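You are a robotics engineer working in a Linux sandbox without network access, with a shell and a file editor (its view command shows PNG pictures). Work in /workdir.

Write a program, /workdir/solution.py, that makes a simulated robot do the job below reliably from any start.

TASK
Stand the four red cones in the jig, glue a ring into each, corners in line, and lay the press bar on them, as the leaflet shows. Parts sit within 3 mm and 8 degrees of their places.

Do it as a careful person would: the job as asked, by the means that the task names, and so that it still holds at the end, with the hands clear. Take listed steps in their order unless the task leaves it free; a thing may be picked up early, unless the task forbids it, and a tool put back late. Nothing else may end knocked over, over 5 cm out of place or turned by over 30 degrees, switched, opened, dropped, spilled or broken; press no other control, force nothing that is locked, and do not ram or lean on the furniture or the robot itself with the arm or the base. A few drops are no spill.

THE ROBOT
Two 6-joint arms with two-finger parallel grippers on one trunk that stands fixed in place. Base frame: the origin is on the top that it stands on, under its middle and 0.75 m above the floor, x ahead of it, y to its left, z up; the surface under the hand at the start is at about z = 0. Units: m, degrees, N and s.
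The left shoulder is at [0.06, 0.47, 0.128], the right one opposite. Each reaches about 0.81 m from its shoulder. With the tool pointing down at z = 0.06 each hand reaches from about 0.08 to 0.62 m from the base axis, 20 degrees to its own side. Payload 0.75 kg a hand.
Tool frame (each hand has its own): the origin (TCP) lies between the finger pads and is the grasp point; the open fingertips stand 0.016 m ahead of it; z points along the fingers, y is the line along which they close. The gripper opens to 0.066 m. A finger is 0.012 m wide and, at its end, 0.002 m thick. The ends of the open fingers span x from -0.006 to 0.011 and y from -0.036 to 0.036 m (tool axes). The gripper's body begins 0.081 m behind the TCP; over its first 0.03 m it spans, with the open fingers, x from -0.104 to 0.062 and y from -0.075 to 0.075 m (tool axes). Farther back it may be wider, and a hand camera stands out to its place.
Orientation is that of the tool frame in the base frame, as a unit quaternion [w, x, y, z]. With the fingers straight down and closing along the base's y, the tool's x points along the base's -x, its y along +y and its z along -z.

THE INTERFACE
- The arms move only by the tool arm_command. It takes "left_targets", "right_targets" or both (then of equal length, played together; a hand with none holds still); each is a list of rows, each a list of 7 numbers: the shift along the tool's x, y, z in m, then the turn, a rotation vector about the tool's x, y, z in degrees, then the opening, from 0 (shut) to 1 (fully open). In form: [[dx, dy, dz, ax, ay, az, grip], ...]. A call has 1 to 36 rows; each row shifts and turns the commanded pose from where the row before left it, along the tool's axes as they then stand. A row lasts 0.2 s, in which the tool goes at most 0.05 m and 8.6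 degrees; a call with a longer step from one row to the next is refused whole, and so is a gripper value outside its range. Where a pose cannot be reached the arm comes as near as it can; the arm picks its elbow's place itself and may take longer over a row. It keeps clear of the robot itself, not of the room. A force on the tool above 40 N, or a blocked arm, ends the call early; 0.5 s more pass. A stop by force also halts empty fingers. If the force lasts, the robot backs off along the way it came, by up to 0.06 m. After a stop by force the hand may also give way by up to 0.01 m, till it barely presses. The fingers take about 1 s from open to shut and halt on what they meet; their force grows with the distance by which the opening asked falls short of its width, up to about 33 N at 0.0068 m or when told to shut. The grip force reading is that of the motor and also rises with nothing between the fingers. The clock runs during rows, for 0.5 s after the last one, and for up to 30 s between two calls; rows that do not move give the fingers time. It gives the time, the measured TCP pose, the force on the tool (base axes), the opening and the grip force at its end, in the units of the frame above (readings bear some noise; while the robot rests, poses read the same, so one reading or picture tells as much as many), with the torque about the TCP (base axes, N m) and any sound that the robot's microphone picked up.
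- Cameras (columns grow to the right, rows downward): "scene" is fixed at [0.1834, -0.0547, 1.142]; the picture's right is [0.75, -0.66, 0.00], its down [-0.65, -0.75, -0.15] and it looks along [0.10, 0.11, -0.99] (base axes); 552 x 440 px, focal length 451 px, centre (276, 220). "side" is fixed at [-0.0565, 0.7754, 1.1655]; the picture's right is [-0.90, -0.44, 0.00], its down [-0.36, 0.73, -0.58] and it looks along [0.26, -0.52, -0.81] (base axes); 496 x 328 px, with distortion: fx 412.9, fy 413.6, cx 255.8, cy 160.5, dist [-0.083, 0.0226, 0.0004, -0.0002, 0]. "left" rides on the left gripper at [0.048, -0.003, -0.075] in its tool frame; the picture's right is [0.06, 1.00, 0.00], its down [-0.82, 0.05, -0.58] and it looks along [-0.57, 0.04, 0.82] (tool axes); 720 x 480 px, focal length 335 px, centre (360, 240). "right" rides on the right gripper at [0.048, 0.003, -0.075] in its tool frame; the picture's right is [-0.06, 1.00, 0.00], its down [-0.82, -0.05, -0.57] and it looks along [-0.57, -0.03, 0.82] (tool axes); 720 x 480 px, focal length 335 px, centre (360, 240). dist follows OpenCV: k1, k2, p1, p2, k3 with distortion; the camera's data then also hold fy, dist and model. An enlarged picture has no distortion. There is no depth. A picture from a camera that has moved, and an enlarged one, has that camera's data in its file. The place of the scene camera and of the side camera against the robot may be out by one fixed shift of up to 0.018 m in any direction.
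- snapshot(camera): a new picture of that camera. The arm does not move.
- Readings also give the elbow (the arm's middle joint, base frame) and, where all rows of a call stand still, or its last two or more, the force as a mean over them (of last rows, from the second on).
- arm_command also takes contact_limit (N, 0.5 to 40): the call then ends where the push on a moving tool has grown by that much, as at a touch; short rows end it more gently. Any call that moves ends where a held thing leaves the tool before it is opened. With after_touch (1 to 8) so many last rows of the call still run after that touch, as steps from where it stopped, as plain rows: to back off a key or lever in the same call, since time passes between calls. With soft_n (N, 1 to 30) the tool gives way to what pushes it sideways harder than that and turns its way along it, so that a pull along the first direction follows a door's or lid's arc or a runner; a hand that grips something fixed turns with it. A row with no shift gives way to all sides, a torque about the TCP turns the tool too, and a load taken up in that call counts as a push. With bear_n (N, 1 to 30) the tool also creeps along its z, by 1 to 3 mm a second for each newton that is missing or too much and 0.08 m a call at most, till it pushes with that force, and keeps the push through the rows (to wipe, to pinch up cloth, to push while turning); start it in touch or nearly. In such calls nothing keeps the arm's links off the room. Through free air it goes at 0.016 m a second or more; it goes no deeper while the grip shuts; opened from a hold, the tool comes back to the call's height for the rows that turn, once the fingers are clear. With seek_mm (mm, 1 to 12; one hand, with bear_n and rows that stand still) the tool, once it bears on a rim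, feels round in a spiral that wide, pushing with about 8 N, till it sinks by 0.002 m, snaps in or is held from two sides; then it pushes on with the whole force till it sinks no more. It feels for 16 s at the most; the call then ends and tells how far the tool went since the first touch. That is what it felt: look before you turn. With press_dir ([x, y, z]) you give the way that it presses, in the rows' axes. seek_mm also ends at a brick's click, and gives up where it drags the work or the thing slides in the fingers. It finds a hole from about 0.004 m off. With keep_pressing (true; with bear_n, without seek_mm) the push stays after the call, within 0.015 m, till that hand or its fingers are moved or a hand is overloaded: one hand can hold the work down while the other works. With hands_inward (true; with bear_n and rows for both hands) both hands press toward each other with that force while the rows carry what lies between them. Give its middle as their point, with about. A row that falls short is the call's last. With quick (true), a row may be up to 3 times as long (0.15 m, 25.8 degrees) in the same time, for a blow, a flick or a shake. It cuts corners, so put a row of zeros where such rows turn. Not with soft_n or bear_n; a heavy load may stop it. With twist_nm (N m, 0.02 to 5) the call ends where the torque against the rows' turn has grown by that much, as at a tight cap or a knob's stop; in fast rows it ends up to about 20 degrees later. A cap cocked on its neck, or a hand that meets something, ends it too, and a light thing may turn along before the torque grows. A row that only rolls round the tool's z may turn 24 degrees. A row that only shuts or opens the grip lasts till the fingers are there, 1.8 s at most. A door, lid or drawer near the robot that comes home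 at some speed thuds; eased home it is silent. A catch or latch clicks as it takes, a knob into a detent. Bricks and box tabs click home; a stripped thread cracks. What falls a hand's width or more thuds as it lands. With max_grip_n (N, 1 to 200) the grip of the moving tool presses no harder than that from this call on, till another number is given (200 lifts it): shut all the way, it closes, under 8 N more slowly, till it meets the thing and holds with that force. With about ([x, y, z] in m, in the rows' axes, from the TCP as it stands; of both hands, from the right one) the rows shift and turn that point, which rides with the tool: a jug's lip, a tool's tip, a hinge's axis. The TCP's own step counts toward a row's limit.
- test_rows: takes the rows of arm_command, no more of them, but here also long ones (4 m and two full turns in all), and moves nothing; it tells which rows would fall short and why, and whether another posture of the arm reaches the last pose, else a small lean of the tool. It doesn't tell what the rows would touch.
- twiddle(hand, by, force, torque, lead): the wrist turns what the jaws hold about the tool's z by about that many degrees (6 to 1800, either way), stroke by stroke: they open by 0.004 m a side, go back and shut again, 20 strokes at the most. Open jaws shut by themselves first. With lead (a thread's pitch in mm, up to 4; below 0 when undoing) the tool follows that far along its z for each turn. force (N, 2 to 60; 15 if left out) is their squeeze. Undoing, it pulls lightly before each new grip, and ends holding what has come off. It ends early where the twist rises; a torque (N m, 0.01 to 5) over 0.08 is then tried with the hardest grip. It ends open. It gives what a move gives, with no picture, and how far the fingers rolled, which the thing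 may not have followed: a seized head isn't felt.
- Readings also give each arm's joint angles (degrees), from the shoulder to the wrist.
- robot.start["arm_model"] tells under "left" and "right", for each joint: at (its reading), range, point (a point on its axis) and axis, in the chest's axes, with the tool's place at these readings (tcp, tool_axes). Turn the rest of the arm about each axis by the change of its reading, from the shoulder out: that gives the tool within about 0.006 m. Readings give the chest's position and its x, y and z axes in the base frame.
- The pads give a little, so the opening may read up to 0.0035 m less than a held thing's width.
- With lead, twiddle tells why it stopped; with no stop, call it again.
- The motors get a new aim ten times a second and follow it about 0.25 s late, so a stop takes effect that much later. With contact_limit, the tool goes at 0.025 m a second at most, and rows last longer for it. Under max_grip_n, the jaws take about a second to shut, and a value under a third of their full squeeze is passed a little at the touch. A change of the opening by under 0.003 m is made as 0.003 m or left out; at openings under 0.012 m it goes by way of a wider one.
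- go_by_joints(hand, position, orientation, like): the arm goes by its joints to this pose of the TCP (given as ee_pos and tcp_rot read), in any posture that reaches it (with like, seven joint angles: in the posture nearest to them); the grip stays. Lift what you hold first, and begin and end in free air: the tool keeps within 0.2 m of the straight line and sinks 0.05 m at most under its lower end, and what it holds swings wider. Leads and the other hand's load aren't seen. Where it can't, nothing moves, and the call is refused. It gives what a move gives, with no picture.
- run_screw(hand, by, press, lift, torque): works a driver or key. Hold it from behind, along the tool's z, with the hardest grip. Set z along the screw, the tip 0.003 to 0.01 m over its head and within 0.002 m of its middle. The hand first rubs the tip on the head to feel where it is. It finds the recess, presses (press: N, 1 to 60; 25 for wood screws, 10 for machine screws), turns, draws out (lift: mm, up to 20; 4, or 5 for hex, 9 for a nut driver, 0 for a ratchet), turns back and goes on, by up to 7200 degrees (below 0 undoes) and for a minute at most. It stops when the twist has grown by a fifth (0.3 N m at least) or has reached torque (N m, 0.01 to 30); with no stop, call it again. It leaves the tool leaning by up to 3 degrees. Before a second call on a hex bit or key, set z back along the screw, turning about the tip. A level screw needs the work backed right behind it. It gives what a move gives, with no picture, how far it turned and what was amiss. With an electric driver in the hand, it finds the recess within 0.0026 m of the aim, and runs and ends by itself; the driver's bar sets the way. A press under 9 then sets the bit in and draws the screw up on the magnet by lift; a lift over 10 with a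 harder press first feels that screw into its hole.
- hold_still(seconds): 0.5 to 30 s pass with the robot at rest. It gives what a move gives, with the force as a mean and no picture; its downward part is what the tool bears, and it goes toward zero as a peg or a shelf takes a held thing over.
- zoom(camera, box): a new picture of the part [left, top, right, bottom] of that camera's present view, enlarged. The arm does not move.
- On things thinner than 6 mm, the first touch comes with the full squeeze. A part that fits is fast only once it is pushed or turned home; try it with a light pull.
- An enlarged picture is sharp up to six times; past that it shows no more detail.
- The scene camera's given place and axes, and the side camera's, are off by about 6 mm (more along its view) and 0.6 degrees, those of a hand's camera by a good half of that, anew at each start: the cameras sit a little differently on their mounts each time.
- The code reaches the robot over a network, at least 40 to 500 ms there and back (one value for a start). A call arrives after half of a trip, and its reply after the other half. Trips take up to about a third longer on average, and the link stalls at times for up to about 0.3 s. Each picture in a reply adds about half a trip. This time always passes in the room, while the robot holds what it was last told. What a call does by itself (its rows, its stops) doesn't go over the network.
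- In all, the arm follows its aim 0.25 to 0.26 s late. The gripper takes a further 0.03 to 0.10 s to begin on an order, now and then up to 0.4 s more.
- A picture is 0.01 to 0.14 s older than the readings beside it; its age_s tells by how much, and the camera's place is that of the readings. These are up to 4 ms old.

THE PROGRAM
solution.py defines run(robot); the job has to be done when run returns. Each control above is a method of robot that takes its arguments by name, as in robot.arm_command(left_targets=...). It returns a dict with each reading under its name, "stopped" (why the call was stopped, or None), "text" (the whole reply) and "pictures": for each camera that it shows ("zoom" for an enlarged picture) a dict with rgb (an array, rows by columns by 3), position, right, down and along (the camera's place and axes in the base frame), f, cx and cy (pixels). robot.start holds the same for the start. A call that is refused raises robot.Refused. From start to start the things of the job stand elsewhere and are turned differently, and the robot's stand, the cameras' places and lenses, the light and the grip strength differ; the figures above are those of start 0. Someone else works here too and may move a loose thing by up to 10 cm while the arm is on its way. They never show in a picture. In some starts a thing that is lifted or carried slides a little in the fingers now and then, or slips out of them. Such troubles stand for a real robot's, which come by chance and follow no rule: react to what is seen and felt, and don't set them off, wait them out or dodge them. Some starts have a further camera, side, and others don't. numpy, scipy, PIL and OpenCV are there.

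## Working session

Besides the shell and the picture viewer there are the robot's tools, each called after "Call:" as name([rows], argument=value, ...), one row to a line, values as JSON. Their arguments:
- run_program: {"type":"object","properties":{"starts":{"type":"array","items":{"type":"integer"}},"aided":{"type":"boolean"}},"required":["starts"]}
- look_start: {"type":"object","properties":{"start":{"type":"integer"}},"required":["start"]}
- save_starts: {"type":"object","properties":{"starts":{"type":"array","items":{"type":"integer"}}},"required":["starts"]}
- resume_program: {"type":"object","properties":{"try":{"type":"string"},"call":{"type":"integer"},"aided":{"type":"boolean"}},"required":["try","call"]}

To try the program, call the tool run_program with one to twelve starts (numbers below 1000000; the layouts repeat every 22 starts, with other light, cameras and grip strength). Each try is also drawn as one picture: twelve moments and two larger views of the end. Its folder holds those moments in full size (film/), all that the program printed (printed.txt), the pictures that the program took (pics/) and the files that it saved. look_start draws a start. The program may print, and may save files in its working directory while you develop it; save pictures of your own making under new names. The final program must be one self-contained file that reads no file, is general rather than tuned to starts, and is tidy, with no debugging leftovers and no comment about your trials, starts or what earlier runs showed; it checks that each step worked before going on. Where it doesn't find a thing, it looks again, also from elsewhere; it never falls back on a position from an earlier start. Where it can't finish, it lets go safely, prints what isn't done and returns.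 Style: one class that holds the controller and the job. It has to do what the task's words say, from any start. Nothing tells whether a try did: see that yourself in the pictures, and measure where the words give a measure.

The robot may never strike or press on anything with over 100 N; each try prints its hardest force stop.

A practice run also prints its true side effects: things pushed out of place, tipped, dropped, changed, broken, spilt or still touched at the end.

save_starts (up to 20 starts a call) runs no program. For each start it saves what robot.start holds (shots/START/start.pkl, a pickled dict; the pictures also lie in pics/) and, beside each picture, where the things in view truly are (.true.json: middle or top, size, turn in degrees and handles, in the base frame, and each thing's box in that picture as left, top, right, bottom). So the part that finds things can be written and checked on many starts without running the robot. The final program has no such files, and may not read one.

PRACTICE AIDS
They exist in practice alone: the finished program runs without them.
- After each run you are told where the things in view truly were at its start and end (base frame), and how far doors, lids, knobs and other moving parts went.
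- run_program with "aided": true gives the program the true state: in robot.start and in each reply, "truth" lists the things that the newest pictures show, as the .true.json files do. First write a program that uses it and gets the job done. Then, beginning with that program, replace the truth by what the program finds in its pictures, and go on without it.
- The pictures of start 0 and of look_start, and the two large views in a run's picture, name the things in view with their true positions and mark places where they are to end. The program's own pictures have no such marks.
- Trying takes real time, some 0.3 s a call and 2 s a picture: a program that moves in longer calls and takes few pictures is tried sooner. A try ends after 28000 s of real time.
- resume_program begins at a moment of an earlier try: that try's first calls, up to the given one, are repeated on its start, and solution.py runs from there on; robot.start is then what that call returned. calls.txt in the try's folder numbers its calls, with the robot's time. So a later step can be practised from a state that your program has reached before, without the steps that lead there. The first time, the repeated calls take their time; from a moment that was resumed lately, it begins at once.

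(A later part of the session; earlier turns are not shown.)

View /workdir/v/b.png

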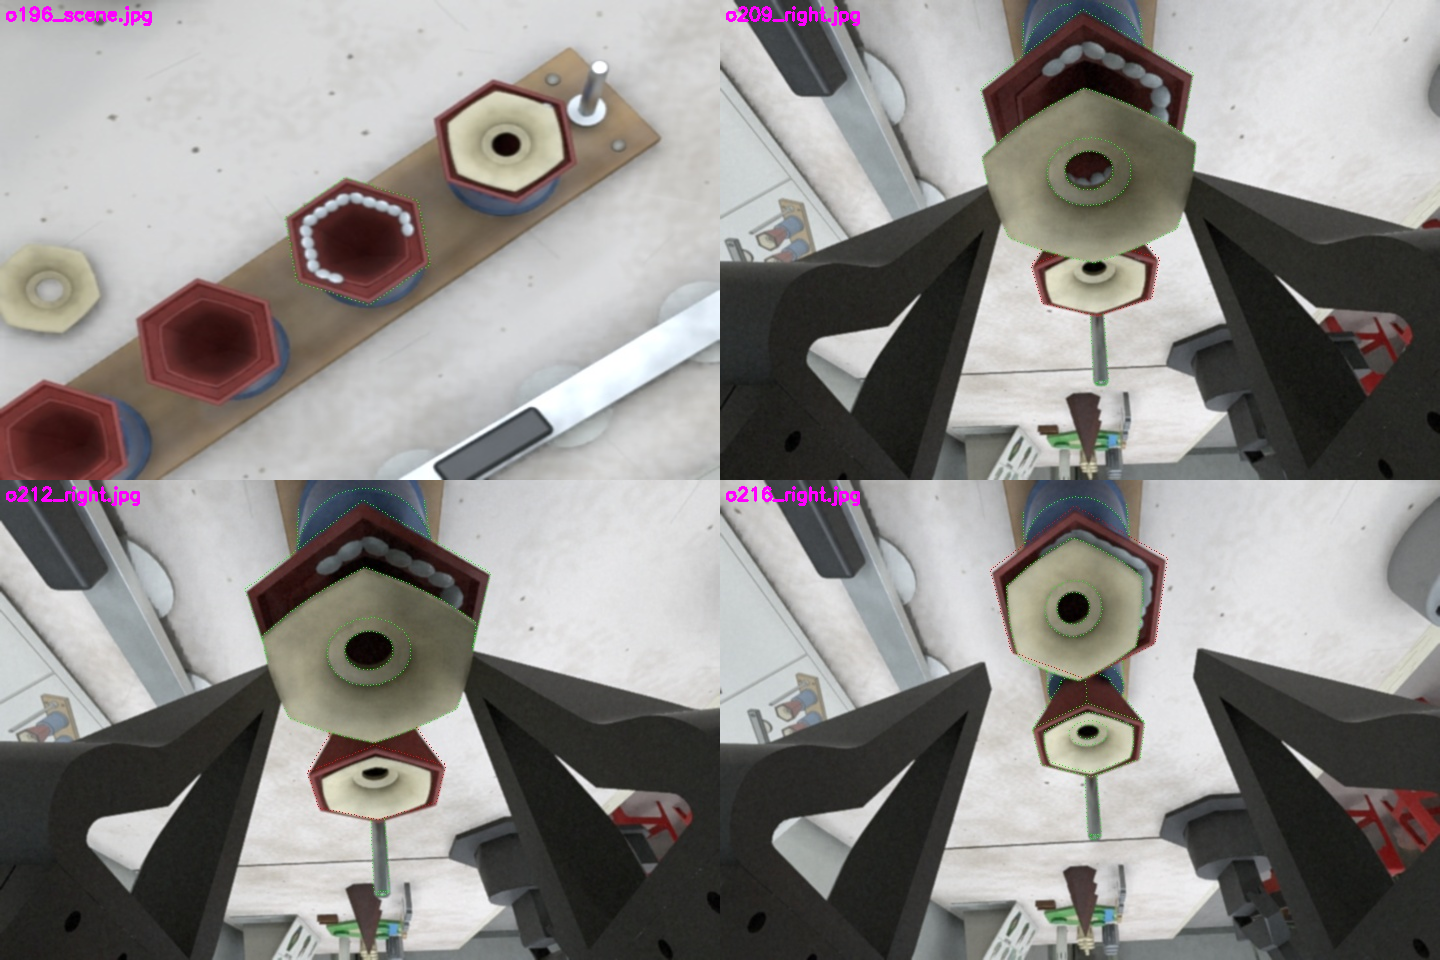

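View /workdir/v/a.png

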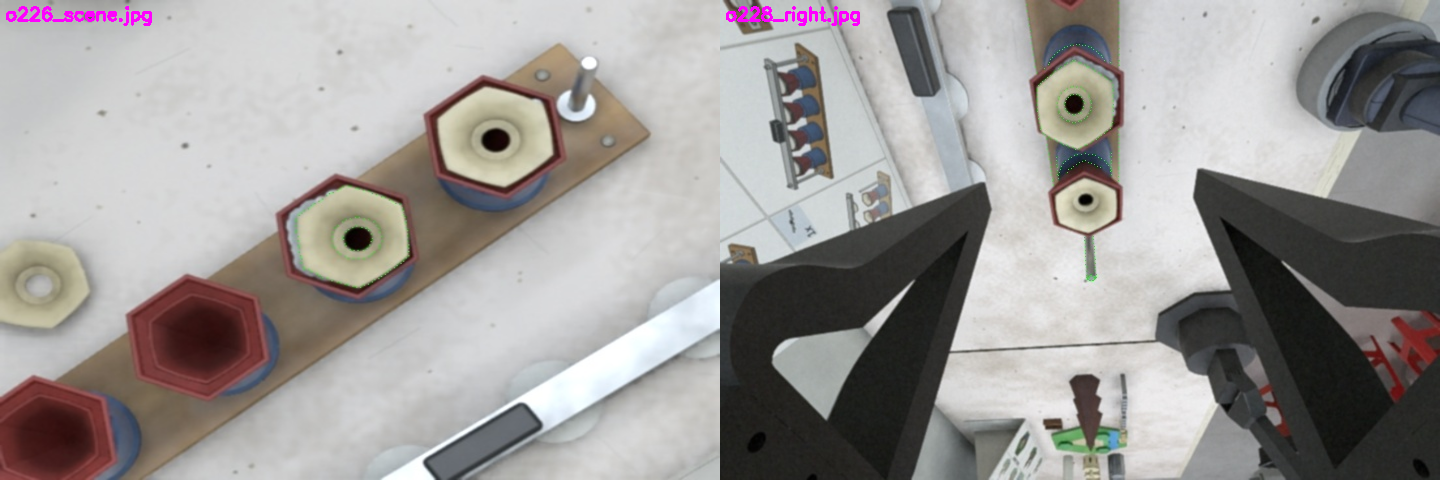

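```bash
cd /workdir; grep -il -e bond -e tug -e "glued" dev/*.py; for f in 9 10 11; do echo "--- x$f"; cat dev/x$f.py | head -50; done; sed -n 212,219p runs/060_start94/calls.txt
```

```text
dev/fitring.py
dev/x4.py
dev/x5.py
dev/x6.py
dev/x7.py
--- x9
def truth(job, t, h):
    R = job.robot; job.snapshot('scene'); job.snapshot(h)
    P('TRUTH', t, R.t, sorted([(x['name'][-4:], *x['centre'][1:]) for x in R.truth if 'cone' in x['name'] or 'ring' in x['name']]))
def lift_test(job, ks):
    for k in ks:
        h = 'left' if k > 1 else 'right'; a = job.arms[h]; job.park(other_hand(h)); job.set_grip(h, 0.0)
        def tool(z): return job.place('jig') @ pose((0, SOCKET_Y[k], 0.1005 + z), tool_axes(-60 if k > 1 else 30, 0)) @ pose((-0.004, 0, -0.016))
        job.travel(h, tool(0.06)); job.look(h, job.seated['cone', k], 'jig')
        job.settle(h, tool(0.02), 1.2); job.look(h, job.seated['cone', k], 'jig')
        job.settle(h, tool(0.01), 1.2); job.glide(h, tool(-0.003), speed=.3)
        job.set_grip(h, 0.03)
        job.glide(h, tool(0.02), speed=.3); truth(job, f'up {k} w {a.width}', h)
        job.glide(h, tool(0.0), speed=.3); job.set_grip(h, 0.0); job.glide(h, tool(0.06))
def main(job):
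    job.restore('/workdir/runs/033_start12/cp_ringin.pkl')
    job.robot.hold_still(seconds=10)
    lift_test(job, (2,))
--- x10
STARTS = {0: [0.1834, -0.0547, 1.142], 1: [-0.0991, -0.2658, 1.4132], 2: [0.0246, -0.1126, 1.137], 3: [-0.0019, -0.0447, 1.1637], 4: [0.0432, -0.0094, 1.1483], 5: [-0.008, -0.1025, 1.1646], 6: [0.0164, -0.0952, 1.155], 7: [-0.046, -0.081, 1.0874], 8: [0.1172, 0.0649, 1.1208], 9: [-0.0418, -0.1552, 1.1508], 10: [-0.0231, -0.2275, 1.1238], 11: [0.4584, 0.0473, 1.1311], 12: [-0.0509, -0.2893, 1.1372], 13: [-0.0976, -0.1677, 1.4431], 14: [-0.0549, 0.0537, 1.1535], 15: [0.2252, -0.0909, 1.2083], 16: [0.026, 0.059, 1.168], 17: [-0.0891, -0.008, 1.1218], 18: [-0.1517, 0.0689, 1.128], 19: [0.2425, -0.1711, 1.176], 20: [0.3846, -0.1369, 1.1567], 21: [-0.0095, -0.1156, 1.0545], 22: [-0.0499, -0.0002, 1.0847], 23: [-0.0273, -0.1129, 1.0858], 24: [0.0154, -0.0478, 1.1459], 25: [-0.0584, -0.243, 1.131], 26: [0.2214, -0.1361, 1.1728], 27: [0.1423, -0.0268, 1.1968], 28: [-0.0284, -0.2603, 1.1174], 29: [0.0102, 0.0651, 1.104], 30: [0.2303, 0.04, 1.1355], 31: [-0.1339, -0.2069, 1.1088], 32: [0.0171, -0.0804, 1.1506], 33: [0.1954, -0.0434, 1.1514], 34: [0.01, -0.0792, 1.1626], 35: [0.0387, -0.1432, 1.1098], 36: [-0.0924, -0.1853, 1.0902], 37: [-0.0311, -0.016, 1.1813], 38: [-0.1956, 0.2075, 1.4454], 39: [0.399, 0.0138, 1.1765]}
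def start_no(job):
    p = job.robot.start['pictures']['scene']['position']
    return min(STARTS, key=lambda s: norm(np.subtract(STARTS[s], p)))
def truth(job, t, h):
    R = job.robot; job.snapshot('scene'); job.snapshot(h)
    P('TRUTH', t, R.t, sorted([(x['name'][-4:], *x['centre'][1:]) for x in R.truth if 'cone' in x['name'] or 'ring' in x['name']]))
def lift_test(job, ks):
    for k in ks:
        h = 'left' if k > 1 else 'right'; a = job.arms[h]; job.park(other_hand(h)); job.set_grip(h, 0.0)
        def tool(z): return job.place('jig') @ pose((0, SOCKET_Y[k], 0.1005 + z), tool_axes(-60 if k > 1 else 30, 0)) @ pose((-0.004, 0, -0.016))
        job.travel(h, tool(0.06)); job.look(h, job.seated['cone', k], 'jig')
        job.settle(h, tool(0.02), 1.2); job.look(h, job.seated['cone', k], 'jig')
        job.settle(h, tool(0.01), 1.2); job.glide(h, tool(-0.003), speed=.3)
        job.set_grip(h, 0.03)
        job.glide(h, tool(0.02), speed=.3); truth(job, f'up {k} w {a.width}', h)
        job.glide(h, tool(0.0), speed=.3); job.set_grip(h, 0.0); job.glide(h, tool(0.06))
def attempt(job, f, *a):
    for k in range(4):
        try:
            if k: job.recover()
            return f(*a)
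        except (RuntimeError, job.robot.Refused) as e: P(job.tag(), '!! TROUBLE', e)
    raise RuntimeError('gave up')
def dab(job, h, k, spots, drag):
    cost, dabs = job.best_dabs(h, k, inv(job.load_of(h)[1]), spots)
    D = list(dabs.values()); t0 = None
    job.hover(h, D[0], 0.03)
    for d in D[:1] if drag else D:
        job.glide(h, raised(job.place(h), 0.012 * (t0 is not None)), job.tool_for(h, d, 0.012))
        job.look_at_load(h)
        if job.miss(h, job.tool_for(h, d, 0.012)) > 3: job.glide(h, job.tool_for(h, d, 0.01))
        job.settle(h, job.tool_for(h, d, 0.0), 2.5, 0.3, tries=2); t0 = t0 or job.robot.t
    if drag:
        for i in range(1, len(D), 2): job.glide(h, *[job.tool_for(h, d, -0.001) for d in D[i:i + 2]], speed=0.15); job.look_at_load(h)
    t1 = job.robot.t
    job.glide(h, raised(job.place(h), 0.04))
    Dev.glue[k] = (spots, drag, t0, t1)
def take_bottle(job, ks, spots):
    return job.pick('bottle', lambda h, n, g: sum(job.best_dabs(h, k, g, spots)[0] for k in ks))
def glue(job, items):
    h = take_bottle(job, {items[0][0], items[-1][0]}, items[0][1])
    for k, spots, drag in items:
        if k not in Dev.glue: dab(job, h, k, spots, drag)
    job.put_back(h)
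def ring(job, k):
    if ('ring', k) in job.seated: return
    job.dots[k] = job.dots_on(k); Dev.pic[k] = job.robot.n
    job.seat_ring(k)
    s, drag, t0, t1 = Dev.glue[k]; t = job.robot.t - 4
--- x11
def truth(job, t, h):
    R = job.robot; job.snapshot('scene'); job.snapshot(h)
    P('TRUTH', t, R.t, sorted([(x['name'][-4:], *x['centre'][1:]) for x in R.truth if 'cone' in x['name'] or 'ring' in x['name']]))
def lift_test(job, ks):
    for k in ks:
        h = 'left' if k > 1 else 'right'; a = job.arms[h]; job.park(other_hand(h)); job.set_grip(h, 0.0)
        def tool(z): return job.place('jig') @ pose((0, SOCKET_Y[k], 0.1005 + z), tool_axes(-60 if k > 1 else 30, 0)) @ pose((-0.004, 0, -0.016))
        job.travel(h, tool(0.06)); job.sees(h, job.seated['cone', k], 'jig')
        job.settle(h, tool(0.02), 1.2); job.sees(h, job.seated['cone', k], 'jig')
        job.settle(h, tool(0.01), 1.2); job.glide(h, tool(-0.003), speed=.3)
        job.set_grip(h, 0.03)
        job.glide(h, tool(0.02), speed=.3); truth(job, f'up {k} w {a.width}', h)
        job.glide(h, tool(0.0), speed=.3); job.set_grip(h, 0.0); job.glide(h, tool(0.06))
def main(job):
    job.restore('/workdir/runs/039_start20/' + sorted(f for f in os.listdir('/workdir/runs/039_start20') if 'glue_ring' in f)[-1])
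    lift_test(job, (3, 2, 1, 0))
212 445.8 s snapshot
213 448.3 s arm_command
214 449.8 s arm_command
215 451.8 s arm_command
216 452.1 s snapshot
217 455.9 s hold_still
218 459.7 s arm_command
219 460.1 s snapshot
```

```bash
cd /workdir; grep -h "SEAT ring" runs/05[3-9]_start*/log.txt runs/060*/log.txt | grep True | sed 's/.*\[ *\(.*\)\] True/\1/' | python3 -c "
import sys,numpy as np
a=np.array([l.split() for l in sys.stdin],float); print(len(a)); print('tilt',np.percentile(np.hypot(a[:,0],a[:,1]),[50,90,99,100]),'off',np.percentile(np.hypot(a[:,3],a[:,4]),[50,90,99,100]),'yaw',np.percentile(abs(a[:,2]),[50,90,99,100]))"; grep -h -B6 "AGE s. .* needed 0" runs/05[6-9]_start*/log.txt runs/060*/log.txt | grep -B1 "needed 0" | grep "AT ring" | sed 's/.*AT ring . \[\(.*\)\] rot.*/\1/' | python3 -c "
import sys,numpy as np
a=np.array([l.split() for l in sys.stdin],float); print(len(a),'z',np.percentile(a[:,2],[0,10,50,90,100]),'off',np.percentile(np.hypot(a[:,0],a[:,1]),[50,90,100]))"; grep -h "needed 0" runs/05[6-9]_start*/log.txt runs/060*/log.txt | awk '{print $5}' | python3 -c "
import sys,numpy as np
a=np.array([float(l) for l in sys.stdin]); print('age',np.percentile(a,[0,10,50,75,90,97,100]))"; ./lg 046_start50 170 | grep -B8 "sit right" | cut -c1-150
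```

```text
188
tilt [0.72111026 1.58113883 3.18930215 5.09607692] off [0.60827625 1.08716577 1.4535936  1.84390889] yaw [0.3   1.33  1.991 4.4  ]
195 z [ 7.19   8.814 10.56  12.516 20.5  ] off [0.88814413 1.59606099 3.38143461]
age [29.9   33.    37.3   40.65  43.9   47.754 54.5  ]
[332 666s] fit right cone 1 sh 0.64 n 70 odd 1 d [-0. 0. 0. -0.3 0.3 -0.4] local [-0.1 0.1 -59.7 -0.1 -150.8 116.2] 
[332 666s] fit right cone 3 sh 0.83 n 79 odd 2 d [-0. 0. -0. -0.5 -0.3 0.1] local [-0.2 -0.1 -120.1 0. -50. 116.6] 
[332 666s] fit right cone 4 sh 0.92 n 58 odd 3 d [-0.1 0.1 -0. -0.1 0. 0.8] local [-0.2 -0.4 -120.2 -0.2 50.5 116.9] 
[332 666s] fit right ring 3 sh 0.75 n 43 odd 3 d [0.1 -0. -0. 0.2 -0.1 0.7] local [-0. 0.1 59.9 0.2 50.3 100.9] 
[332 666s] fit right ring 1 sh 0.80 n 68 odd 1 d [-0. -0. -0. -0. 0.2 0.2] local [-0. -0. -0. -0. -49.9 100.6] 
[332 666s] fit right ring 2 sh 0.77 n 105 odd 12 d [0.1 0.7 6.5 4.5 1.8 1.5] local [0.5 0.6 -53.5 3.6 -152.9 101.8] 
[332 666s] SEAT ring 2 [0.1 0.7 6.5 4.3 1.7 1.3] False
[332 666s] FORGET ring 2
[332 666s] !! TROUBLE the ring 2 doesn't sit right
```

```bash
cd /workdir && wc -l src/*.py && cat src/g_job.py
```

```text
    16 src/a_head.py
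    78 src/b_geom.py
   183 src/c_models.py
   303 src/d_vision.py
   150 src/e_arm.py
   770 src/f_core.py
   603 src/g_job.py
  2103 total

    # ------------------------------------------------------------ finding things

    def park(self, *hands):
        for hand in hands:
            if abs(self.joints(hand) - PARKED).max() > 5:
                self.swing(hand, PARKED)
            if self.arms[hand].adrift:
                self.realign(hand)

    def check_seat(self, name):
        """Counts a part as seated if it has been seen close enough to a seat; tells whether."""
        label = label_of(name)
        for socket in range(KINDS[label].count if label in SEAT_HEIGHT else 0):
            for seat in seats_of(label, socket):
                miss = inv(seat) @ self.seen_from("jig", name)
                if norm(miss[:3, 3] / [1, 1, 2]) < 0.004 and norm(rotvec(miss)) < 7:
                    self.set_node(name, "jig", seat, spread(0.3, 0.3, 0.5, 0.4, 0.4, 0.4))
                    self.seated[label, socket] = name
                    if label == "ring" and self.last_let_go > self.fresh_until[socket] + 5:
                        self.unglued.append(socket)
                    return True
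        return False

    def close_up(self, name):
        return self.zoom("scene", carry(self.place(name), kind_of(name).balls[:, :3]))

    def review(self):
        """The scene camera tells which loose things have gone from their places, and where to."""
        view = self.snapshot("scene")
        if "jig" in self.nodes:
            self.observe(view, "jig")
        for name in self.loose():
            self.add_doubt(name, 0.01 * self.nodes[name].wander)
            if not self.observe(view, name) and self.observe(self.close_up(name), name) is False:
                self.forget(name)
        for label in KINDS:
            self.discover(view, label)

    def look_down(self, spot):
        """Takes a hand's camera above a spot, from a side that varies; gives its view."""
        column = np.array([[*spot[:2], height, 0] for height in np.arange(0.01, 0.15, 0.01)])
        top, options = column[self.room_round(column) < 0.015][-1, :3], []
        for hand, yaw, pitch in itertools.product(SIDE, range(-120, 121, 30), (-40, -25, -10, 10)):
            tool = pose(top, tool_axes(yaw, pitch)) @ pose((0.013, 0, -0.19))
            cost = self.strain(hand, [tool]) + 60 * self.random.random()
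            if cost < np.inf:
                eye = Record(frame=tool @ CAMERA_MOUNT[hand], balls=np.zeros((0, 4)))
                cost += self.effort(hand, tool) - 100 * self.is_free(eye, spot)
                options.append((cost, hand, tool))
        if options:
            _, hand, tool = min(options, key=lambda option: option[0])
            self.park(other_hand(hand))
            self.travel(hand, tool)
            return self.snapshot(hand)

    def search(self, label):
        """Looks from above for missing things: where their colour shows, and then all over."""
        last, looked = self.last_seen.get(label, LOOKOUTS[0]), []
        aims = sorted(enumerate(self.spots(self.snapshot("scene"), label)[:5]),
                      key=lambda pair: 0.05 * pair[0] + norm(pair[1] - last))
        aims = [spot for _, spot in aims] + [last * [1, 1, 0], *LOOKOUTS]
        while self.missing(label) and aims and len(looked) < 14:
            looked.append(aims.pop(0))
            overview = self.look_closely("scene", looked[-1], KINDS[label].span + 0.03)
            view = self.look_down(looked[-1])
            if view:
                if "jig" in self.nodes:
                    self.observe(view, "jig")
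                self.discover(view, label)
                for spot in self.spots(view, label)[:3]:
                    if norm(pixel_of(view, spot) - pixel_of(view, looked[-1])) < 110:
                        if self.missing(label):
                            self.discover_tumbled(view, overview, label, spot)
                    elif (norm(spot - looked, axis=1).min() > 0.06
                          and norm(spot - looked[-1]) < 0.25):
                        aims.insert(0, spot)
            if self.missing(label):
                self.park(*SIDE)

    def home_of(self, name):
        """Where, from the jig, a thing belongs on the bench: at first, where it is found."""
        return self.homes.setdefault(name, levelled(label_of(name), self.seen_from("jig", name)))

    def survey(self):
        """Looks with the scene camera, then with the hands', till all is found."""
        self.review()
        if self.missing(*KINDS):
            self.park(*SIDE)
            self.review()
        for label in KINDS:
            if self.missing(label):
                self.search(label)
            if self.missing("jig"):
                raise RuntimeError("the jig isn't to be found")
        for name in self.loose():
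            self.home_of(name)
            self.check_seat(name)

    def calibrate_arm(self, hand):
        """Finds how the arm's readings are out, from the bench as its camera sees it."""
        side = SIDE[hand]
        for spot, yaw, pitch in (((-0.03, 0.22, 0.24), -70, -5), ((0, 0.3, 0.2), 10, -25)):
            spot = self.place("jig")[:3, 3] + np.multiply(spot, [1, side, 1])
            self.travel(hand, pose(spot, tool_axes(yaw * side, pitch)))
            view = self.snapshot(hand)
            for name in self.things():
                self.observe(view, name)
        self.park(hand)

    # ------------------------------------------------------------ taking hold

    def way_in(self, hand, name, grasp, leave=0.0):
        """The cost of bringing the open hand round a thing and of lifting it.

        leave is the depth to which the hand may brush other things.
        The fingertips may rest on the bench only to get at the rim of an upturned ring.
        """
        tool = self.place(name) @ grasp
        upturned = label_of(name) == "ring" and self.place(name)[2, 2] < -0.9
        tips = lowest_point(fingertips(self.arms[hand].opening), tool) + 0.005 * upturned
        if tool[2, 2] > -0.2 or tips < 0.0005 - leave:
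            return np.inf
        tools = [tool @ pose(-STAND_OFF * Z), tool, lifted(hand, tool, 0.03)]
        return self.strain(hand, tools, (name, "bench"), leave=leave) + 100 * ramp(-tips, -0.003, 0)

    def best_grasp(self, names, grip, onward):
        """The easiest way to take one of some things; onward adds the cost of what follows."""
        options, best = [], Record(cost=np.inf)
        for hand, (awkward, style) in itertools.product(SIDE, grip.grasps):
            ways = []
            for name, (cost, yaw) in itertools.product(names, grip.turns):
                grasp = spin(yaw * Z) @ style
                cost += awkward + self.way_in(hand, name, grasp)
                if cost < np.inf:
                    cost += self.effort(hand, self.place(name) @ grasp)
                    ways.append(Record(cost=cost, hand=hand, name=name, grasp=grasp))
            options += sorted(ways, key=lambda way: way.cost)[:2]
        for way in sorted(options, key=lambda way: way.cost):
            if way.cost < best.cost:
                way.cost += onward(way.hand, way.name, way.grasp)
                best = min(best, way, key=lambda way: way.cost)
        if best.cost == np.inf:
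            self.away.add(names[0])
            raise RuntimeError(f"neither hand has a way to take the {names[0]}")
        return best.hand, best.name, best.grasp

    def effort(self, hand, tool):
        """A cost of a tool pose that takes long to reach or is far from the easiest posture."""
        joints = self.posture(hand, tool)
        if joints is None:
            return np.inf
        moves = abs(joints - self.joints(hand)).max()
        moves += abs(self.joints(other_hand(hand)) - PARKED).max()
        return 0.1 * abs(joints - PARKED).sum() + 0.3 * moves

    def reach_for(self, hand, name, grasp):
        """Brings the open hand round a thing, looking at it all the way in.

        Tells whether that worked: if the thing turns out to lie otherwise, the hand draws back.
        """
        arm, first = self.arms[hand], self.place(name) @ grasp
        aim, limit = first, self.way_in(hand, name, grasp) + 200
        alike = [spin(yaw * Z) @ grasp for _, yaw in GRIPS[label_of(name)].turns]
        self.travel(hand, aim @ pose(-STAND_OFF * Z))
        for step in range(3):
            seen = self.sees(hand, name) if step else self.sees(hand, name, "jig")
            planned = inv(first) @ self.place(name)
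            grasp = min(alike, key=lambda option: norm(rotvec(planned @ option)))
            change = to_twist(inv(aim) @ self.place(name) @ grasp)
            moved = norm(change[:3]) > 20 or norm(change[3:]) > (12 if step else 25)
            if not seen or moved or self.way_in(hand, name, grasp, 0.001 + 0.001 * step) > limit:
                break
            aim = self.place(name) @ grasp
            lift = max(0, 0.002 - lowest_point(fingertips(arm.opening), aim))
            if step == 0:
                self.glide(hand, aim @ pose(-0.032 * Z), speed=0.7)
            elif norm((self.place(hand) - raised(aim, lift))[:3, 3]) > 0.0022:
                self.settle(hand, raised(aim, lift), 2, tries=2)
            if step > 1 or step == 1 and self.time_left() < 22:
                if lift > 0.001:
                    self.glide(hand, raised(self.place(hand), -lift), speed=0.3)
                return True
        if step:
            arm.shunned.append(self.joints(hand))
            self.glide(hand, aim @ pose(-STAND_OFF * Z))
        if not seen:
            self.forget(name)
            self.discover(self.snapshot(hand), label_of(name))
            if name not in self.nodes:
                self.survey()
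        return False

    def astray(self, label=None):
        """The loose things that have to be put back, since they lie amiss or are hard to get at."""
        return [name for name in self.loose(label)
                if name in self.away or not is_at_rest(label_of(name), self.place(name))]

    def note_home(self, name):
        """A thing's home is where it is first taken from, unless someone has moved it since."""
        here = levelled(label_of(name), self.seen_from("jig", name))
        moved = norm((here - self.home_of(name))[:3, 3]) > 0.03
        if name not in self.astray() and (moved or name not in self.handled):
            self.homes[name] = here
        self.handled.add(name)

    def check_hold(self, hand, *others):
        """Looks at the load, which must still be held by the part by which it was taken."""
        arm = self.arms[hand]
        if not self.sees(hand, arm.load, *others):
            raise RuntimeError(f"the {arm.load} doesn't show in the hand")
        if arm.width < arm.least_width:
            raise RuntimeError(f"the {arm.load} has slid too far in the fingers")

    def pick(self, label, grip, among, onward):
        """Grips one among the things of a kind and lifts it clear; gives the hand."""
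        for hand in SIDE:
            self.set_grip(hand, grip.opening)
        for _ in range(5):
            if not among(label):
                raise RuntimeError(f"found no {label} to take")
            hand, name, grasp = self.best_grasp(among(label), grip, onward)
            self.park(other_hand(hand))
            if self.reach_for(hand, name, grasp):
                break
        else:
            raise RuntimeError(f"the {name} doesn't stay in one place")
        arm = self.arms[hand]
        self.note_home(name)
        self.set_grip(hand, 0, max_grip_n=grip.force)
        if not grip.widths[0] < arm.width < grip.widths[1]:
            self.forget(name)
            raise RuntimeError(f"the fingers missed the {name}")
        arm.load, arm.grasp, arm.least_width = name, self.seen_from(name, hand), grip.widths[0]
        self.away.add(name)
        self.hand_over(name, hand, spread(2, 2, 2, 1.5, 1.5, 1.5))
        tools = [lifted(hand, self.place(hand), height) for height in np.arange(0.02, 0.13, 0.015)]
        load = self.load_of(hand)
        clear = (tool for tool in tools if self.strain(hand, [tool], load=load) < np.inf)
        self.glide(hand, raised(next(clear, tools[0]), 0.01), speed=0.7)
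        self.check_hold(hand)
        return hand

    # ------------------------------------------------------------ setting down

    def best_seat(self, hand, name, grasp, socket):
        """The cost of the easiest seat for a thing held so, and that seat."""
        label, options = label_of(name), []
        grip, touched = GRIPS[label], (name, self.seated.get(("cone", socket)))
        for seat in seats_of(label, socket):
            tools = [raised(self.place("jig") @ seat, height) @ grasp
                     for height in np.linspace(grip.hover, grip.release, 3)]
            cost = self.strain(hand, tools, touched)
            if cost < np.inf:
                cost += self.way_back(hand, tools[-1], touched)[0] + self.effort(hand, tools[0])
            options.append((cost, seat))
        return min(options, key=lambda option: option[0])

    def seat_cost(self, socket, hand, name, grasp):
        return self.best_seat(hand, name, grasp, socket)[0]

    def fetch(self, label, socket):
        """Takes a thing of a kind; gives the hand and the seat to which it is to go."""
        hand = self.pick(label, GRIPS[label], self.loose, partial(self.seat_cost, socket))
        name, held = self.load_of(hand)
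        cost, seat = self.best_seat(hand, name, inv(held), socket)
        if cost == np.inf:
            raise RuntimeError(f"the {name} can't be brought to its seat as it is held")
        return hand, seat

    def tool_for(self, hand, seat, height):
        """The tool pose that holds the hand's load at a height above a pose on the jig."""
        return raised(self.place("jig") @ seat, height) @ inv(self.load_of(hand)[1])

    def look_at_load(self, hand):
        """The hand's camera looks, and the scene camera at the nozzle and at the bar's holes."""
        name = self.arms[hand].load
        self.check_hold(hand, "jig", *self.things("cone"))
        for point in carry(self.place(name), CLOSE_UPS.get(name, np.zeros((0, 3)))):
            self.look_closely("scene", point, 0.08, "jig", *self.things("cone"), name)

    def hover(self, hand, seat, height):
        self.travel(hand, self.tool_for(hand, seat, height))
        self.look_at_load(hand)

    def bring(self, hand, seat, height, within):
        """Moves the load to a height above a pose on the jig, till it is seen there."""
        for _ in range(4):
            self.settle(hand, self.tool_for(hand, seat, height), within)
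            self.look_at_load(hand)
            if self.miss(hand, self.tool_for(hand, seat, height)) < within + 1.5:
                break

    def way_back(self, hand, tool, touched):
        """The cost of the easiest way for the open hand to draw back, and that way."""
< truncated lines 305-313 >
...at are caught in something rise first."""
        arm = self.arms[hand]
        opening, arm.load = arm.opening, None
        self.set_grip(hand, opening)
        for _ in range(4):
            if arm.width < opening - 0.003:
                self.set_grip(hand, max(arm.width - 0.003, 0))
                self.glide(hand, raised(self.place(hand), 0.003), speed=0.2)
                self.set_grip(hand, opening)
        arm.way_out = self.way_back(hand, self.place(hand), touched)[1]

    def release(self, hand, socket, seat):
        """Lets the load drop into its seat, draws back and checks that it sits there."""
        name, self.last_let_go = self.arms[hand].load, self.clock
        self.set_node(name, "jig", seat, spread(2, 2, 3, 2, 2, 2))
        try:
            self.let_go(hand, name, self.seated.get(("cone", socket)))
            self.play(hand, self.retreat(hand, *self.arms[hand].way_out), 0.5)
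            if not (self.sees(hand, name, "jig", *self.seated.values()) and self.check_seat(name)):
                raise RuntimeError(f"the {name} doesn't sit right")
        finally:
            if name not in self.seated.values():
                self.forget(name)

    def best_rest(self, hand, name, grasp):
        """The cost of the easiest way to set a thing down at or near its home, and its pose then.

        The hand returns to where it took the thing, however that has since been seen to sit in it.
        """
        label, arm, best = label_of(name), self.arms[hand], (np.inf, None)
        tool = self.place("jig") @ self.home_of(name) @ (arm.grasp if arm.load else grasp)
        home = levelled(label, tool @ inv(grasp)) @ inv(KINDS[label].rest)
        ways = landings(label, grasp, arm.opening)
        shifts = [(0, 0), *itertools.product((0.025, 0.05, 0.1, 0.15, 0.25), range(0, 360, 45))]
        options = [(cost - ways[0][0] + 20000 * reach + 10 * min(abs(yaw), 60),
                    reach, bearing, yaw, landing)
                   for (cost, landing), (reach, bearing) in itertools.product(ways, shifts)
                   for yaw in range(-180, 180, 30 if reach > 0.05 else 15)]
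        for cost, reach, bearing, yaw, landing in sorted(options, key=lambda option: option[0]):
            if cost < best[0]:
                place = home @ pose(reach * turn(bearing * Z)[:, 0], turn(yaw * Z)) @ landing
                cost += (label == "bottle") * 1000 * (norm(place[:2, 2]) - SIDE[hand] * place[1, 2])
                cost += self.strain(hand, [raised(place, height) @ grasp for height in (0.03, 0)],
                                    ["bench"], (name, inv(grasp)))
                if cost < best[0]:
                    cost += self.way_back(hand, place @ grasp, (name, "bench"))[0] / 4
                if cost < best[0]:
                    best = cost, inv(self.place("jig")) @ place
        return best

    def carry_home(self, hand):
        """Takes the load to above the place where it is to be set down; gives that place."""
        name = self.arms[hand].load
        for step in range(3):
            cost, place = self.best_rest(hand, name, inv(self.load_of(hand)[1]))
            if cost == np.inf:
                raise RuntimeError(f"there is no room to set the {name} down")
            if not step or self.miss(hand, self.tool_for(hand, place, 0.03)) > 30:
                self.travel(hand, self.tool_for(hand, place, 0.03))
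                self.sees(hand, name, "jig")
            else:
                break
        return place

    def set_down(self, hand, place):
        """Lowers the load to a place and lets it go. If it lands askew, it has to be found anew."""
        name = self.arms[hand].load
        tool = self.tool_for(hand, place, -0.001)
        self.glide(hand, tool)
        if self.miss(hand, tool) > 4:
            self.glide(hand, tool)
        self.set_on_bench(name, self.place(name), 4)
        self.let_go(hand, name, "bench")
        if name != "bottle" or norm((place - self.home_of(name))[:2, 3]) < 0.04:
            self.away.discard(name)
        if angle_between(place[:3, 2], self.seen_from("jig", name)[:3, 2]) > 14:
            self.forget(name)
            self.upset = True

    # ------------------------------------------------------------ the steps

    def prepare(self):
        """Finds the things, and how the cameras and the arms are out."""
        for hand in SIDE:
            self.calibrate_camera(hand)
        self.park(*SIDE)
        self.survey()
        for hand in SIDE:
            self.calibrate_arm(hand)
        self.calibrated = True

    def stand_cone(self, socket):
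        hand, seat = self.fetch("cone", socket)
        self.hover(hand, seat, GRIPS["cone"].hover)
        self.bring(hand, seat, 0.03, 3)
        self.settle(hand, self.tool_for(hand, seat, GRIPS["cone"].release), 2.5, tries=3)
        self.release(hand, socket, seat)

    def best_bead(self, hand, socket, grasp):
        """The cost of the easiest way to draw the nozzle along a seat, and the bottle's poses.

        The nozzle points at the middle of the stretch, so that it leans clear of the rim.
        """
        best, jig, cone = (np.inf, None), self.place("jig"), self.seated["cone", socket]
        spots = {direction: glue_spot(socket, direction) for direction in range(0, 360, 30)}
        for (skimpy, first, last), tilt, yaw, roll in itertools.product(
                ARCS, (25, 35, 45, 55), spots, range(-50, 51, 25)):
            arc = [(yaw + k) % 360 for k in range(first, last + 1, 30) if tilt < 50 or abs(k) <= 90]
            cost = skimpy + (tilt - 25) ** 2 / 6 + 15 * (9 - len(arc))
            if cost < best[0]:
                axes = tool_axes(yaw, tilt, roll - heading(grasp[:3, 2]))
                bead = [pose(spots[direction], axes) @ inv(NOZZLE) for direction in arc]
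                tools = list(jig @ bead @ grasp)
                tools = [raised(tools[len(tools) // 2], 0.04), raised(tools[0], 0.013), *tools,
                         raised(tools[-1], 0.04)]
                cost += self.effort(hand, tools[0])
            if cost < best[0]:
                cost += self.strain(hand, tools, [cone], ("bottle", inv(grasp)))
                best = min(best, (cost, bead), key=lambda option: option[0])
        return best

    def lay_bead(self, hand, socket, depth):
        """Draws the nozzle round most of a cone's seat, aimed a depth below it."""
        cost, bead = self.best_bead(hand, socket, inv(self.load_of(hand)[1]))
        if cost == np.inf:
            raise RuntimeError("the nozzle can't be brought to the seat")
        inward = (SOCKET_Y[socket] * Y - carry(bead[0], NOZZLE[:3, 3])) * [1, 1, 0]
        first = pose(0.002 * inward / norm(inward)) @ bead[0]
        self.hover(hand, bead[len(bead) // 2], 0.03)
        self.bring(hand, first, 0.013, 2)
        self.settle(hand, self.tool_for(hand, first, 0), 2.5, 0.3, tries=2)
        stroke = [self.tool_for(hand, dab, -depth) for dab in bead[1:]]
        self.glide(hand, *stroke, speed=0.17, pressing=True)
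        self.fresh_until[socket] = self.clock + OPEN_TIME
        self.arms[hand].way_out = [raised(self.place(hand), 0.035)]

    def glue_on(self, socket):
        """The area, in square mm, of the glue that shows on a cone's seat."""
        cone = self.seated["cone", socket]
        view = self.look_closely("scene", self.place(cone)[:3, 3], 0.05, cone)
        corners = np.array([glue_spot(socket, direction) for direction in range(30, 391, 60)])
        middle = np.linspace(corners[:-1], corners[1:], 32, endpoint=False).reshape(-1, 3)
        outward = (middle - SOCKET_Y[socket] * Y) * [1, 1, 0] / 0.0275
        seat = middle + np.arange(-4, 4.1)[:, None, None] / 1000 * outward
        pixels = pixel_of(view, carry(self.place("jig"), seat))
        return look_up(colour_map(view, "white"), pixels).sum()

    def put_glue(self, socket):
        """Takes the bottle, lays a bead, deeper each time, till glue shows, and puts it back."""
        hand = self.pick("bottle", GRIPS["bottle"], self.loose,
                         lambda hand, _, grasp: self.best_bead(hand, socket, grasp)[0])
        for depth in (0.001, 0.003, 0.005):
            self.lay_bead(hand, socket, depth)
            place = self.carry_home(hand)
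            if self.glue_on(socket) > 150:
                return self.set_down(hand, place)
        raise RuntimeError("no glue shows on the seat")

    def time_left(self):
        """The seconds for which glue that waits for its ring is still fresh."""
        return min((until - self.clock for socket, until in enumerate(self.fresh_until)
                    if until > self.clock and ("ring", socket) not in self.seated), default=np.inf)

    def check_fresh(self, socket, needed):
        if self.clock + needed > self.fresh_until[socket]:
            raise RuntimeError("the glue would be dry before the ring is in")

    def glue_ring(self, socket):
        """Puts glue on a cone's seat and sets a ring into it while the glue is fresh."""
        if not self.loose("ring"):
            raise RuntimeError("found no ring")
        # Glue is only put on once a ring is known to be within reach.
        self.best_grasp(self.loose("ring"), GRIPS["ring"], partial(self.seat_cost, socket))
        self.put_glue(socket)
        hand, seat = self.fetch("ring", socket)
        self.check_fresh(socket, 6)
        self.hover(hand, seat, GRIPS["ring"].hover)
        if self.time_left() > 9:
            self.bring(hand, seat, 0.02, 4)
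        bite = 0.016 - lowest_point(fingertips(self.arms[hand].width), inv(self.load_of(hand)[1]))
        self.settle(hand, self.tool_for(hand, seat, max(bite, RING_BITE) + 0.003), 2, 0.3, tries=2)
        self.check_fresh(socket, 0)
        self.release(hand, socket, seat)

    def put_back(self, label, attempt):
        """Takes up a thing that has gone astray and sets it down where, and as, it lay before."""
        grip = stray_grip(label, attempt)
        hand = self.pick(label, grip, self.astray, lambda *way: self.best_rest(*way)[0])
        self.set_down(hand, self.carry_home(hand))
        self.park(hand)

    def hole_misses(self):
        """Where the underside of each of the bar's holes is from the top of its pin."""
        holes = carry(self.seen_from("jig", "bar"), HOLES)
        return holes - np.sign(holes[:, 1:2]) * PIN_Y * Y - PIN_TOP * Z

    def over_pins(self, within):
        return norm(self.hole_misses()[:, :2], axis=1).max() < within

    def thread_bar(self, hand, seat):
        """Lines the bar's holes up with the pins and lowers it; tells whether it went home."""
        for _ in range(10):
            self.glide(hand, self.tool_for(hand, seat, BAR_ON_PINS + 0.005), speed=0.3)
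            if self.over_pins(0.0012):
                break
        self.look_at_load(hand)
        if not self.over_pins(0.0018):
            return False
        self.glide(hand, self.tool_for(hand, seat, BAR_ON_PINS - 0.011), speed=0.2)
        self.add_doubt("bar", spread(1.5, 0.3, 0.5, 1, 1, 2))
        self.look_at_load(hand)
        if self.hole_misses()[:, 2].max() > -0.003 or not self.over_pins(0.004):
            return False
        tool = self.tool_for(hand, seat, GRIPS["bar"].release)
        self.glide(hand, tool, speed=0.2)
        return self.miss(hand, tool) < 10

    def lay_bar(self):
        hand, seat = self.fetch("bar", 0)
        self.hover(hand, seat, GRIPS["bar"].hover)
        self.bring(hand, seat, BAR_ON_PINS + 0.012, 2)
        if not any(self.thread_bar(hand, seat) for _ in range(10)):
            raise RuntimeError("the bar doesn't go onto the pins")
        self.release(hand, 0, seat)

    # ------------------------------------------------------------ the job

    def left_to_do(self):
        """The steps of the task that aren't done, in their order, each with what it is called."""
        cones = [(f"stand a cone in socket {socket + 1}", partial(self.stand_cone, socket))
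                 for socket in range(4) if ("cone", socket) not in self.seated]
        rings = [(f"glue a ring into cone {socket + 1}", partial(self.glue_ring, socket))
                 for socket in RING_ORDER if ("ring", socket) not in self.seated]
        bar = [("lay the press bar on the rings", self.lay_bar)]
        return cones + rings + ([] if ("bar", 0) in self.seated else bar)

    def chores(self):
        """The steps that tidy up, each with what it is called."""
        texts = {name: f"put the {name} back" for name in self.astray() + self.missing("bottle")}
        return [(text, partial(self.put_back, label_of(name), self.tries[text]))
                for name, text in texts.items()]

    def recover(self):
        """Draws the hands back from what they were at, sets down their loads and parks them."""
        self.take_readings(self.robot.hold_still(seconds=1.0))
        for hand, arm in self.arms.items():
            if arm.load:
                self.play(hand, self.retreat(hand, lifted(hand, self.place(hand), 0.05)), 0.5)
                self.set_down(hand, self.carry_home(hand))
            elif arm.grip == 0 or self.gaps(hand, self.joints(hand)).min() < MARGIN:
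                self.let_go(hand, *self.things(), "bench")
        self.park(*SIDE)

    def attempt(self, action):
        """Tells whether an action went through."""
        try:
            action()
        except (RuntimeError, LookupError, ValueError, self.robot.Refused) as trouble:
            print("Trouble:", trouble)
            return False
        return True

    def clear_hands(self):
        for _ in range(3):
            if self.attempt(self.recover):
                break

    def next_step(self):
        """Looks at the bench and takes a step: first a chore, unless it was tried in vain."""
        if any(arm.grip == 0 for arm in self.arms.values()):
            self.recover()
        if not self.calibrated:
            self.prepare()
        self.survey()
        chores, steps = self.chores(), self.left_to_do()[:1]
        self.upset = bool(chores)
        if chores or steps:
            text, step = min(chores + steps,
                             key=lambda entry: self.tries[entry[0]] - 2 * (entry in chores))
            self.tries[text] += 1
            step()
            if (text, step) in steps:
                self.tries.clear()

    def work(self):
        """Takes step after step till the job is done, and tells of whatever isn't."""
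        self.take_readings(self.robot.hold_still(seconds=0.5))
        for _ in range(MOST_STEPS):
            if (self.left_to_do() or self.chores()) and not self.attempt(self.next_step):
                self.upset = True
                self.clear_hands()
        self.clear_hands()
        for text, _ in self.left_to_do() + self.chores():
            print("Not done:", text)
        for socket in self.unglued:
            print(f"Not done: the ring of cone {socket + 1} fell in where there was no fresh glue")


def run(robot):
    Assembly(robot).work()
```

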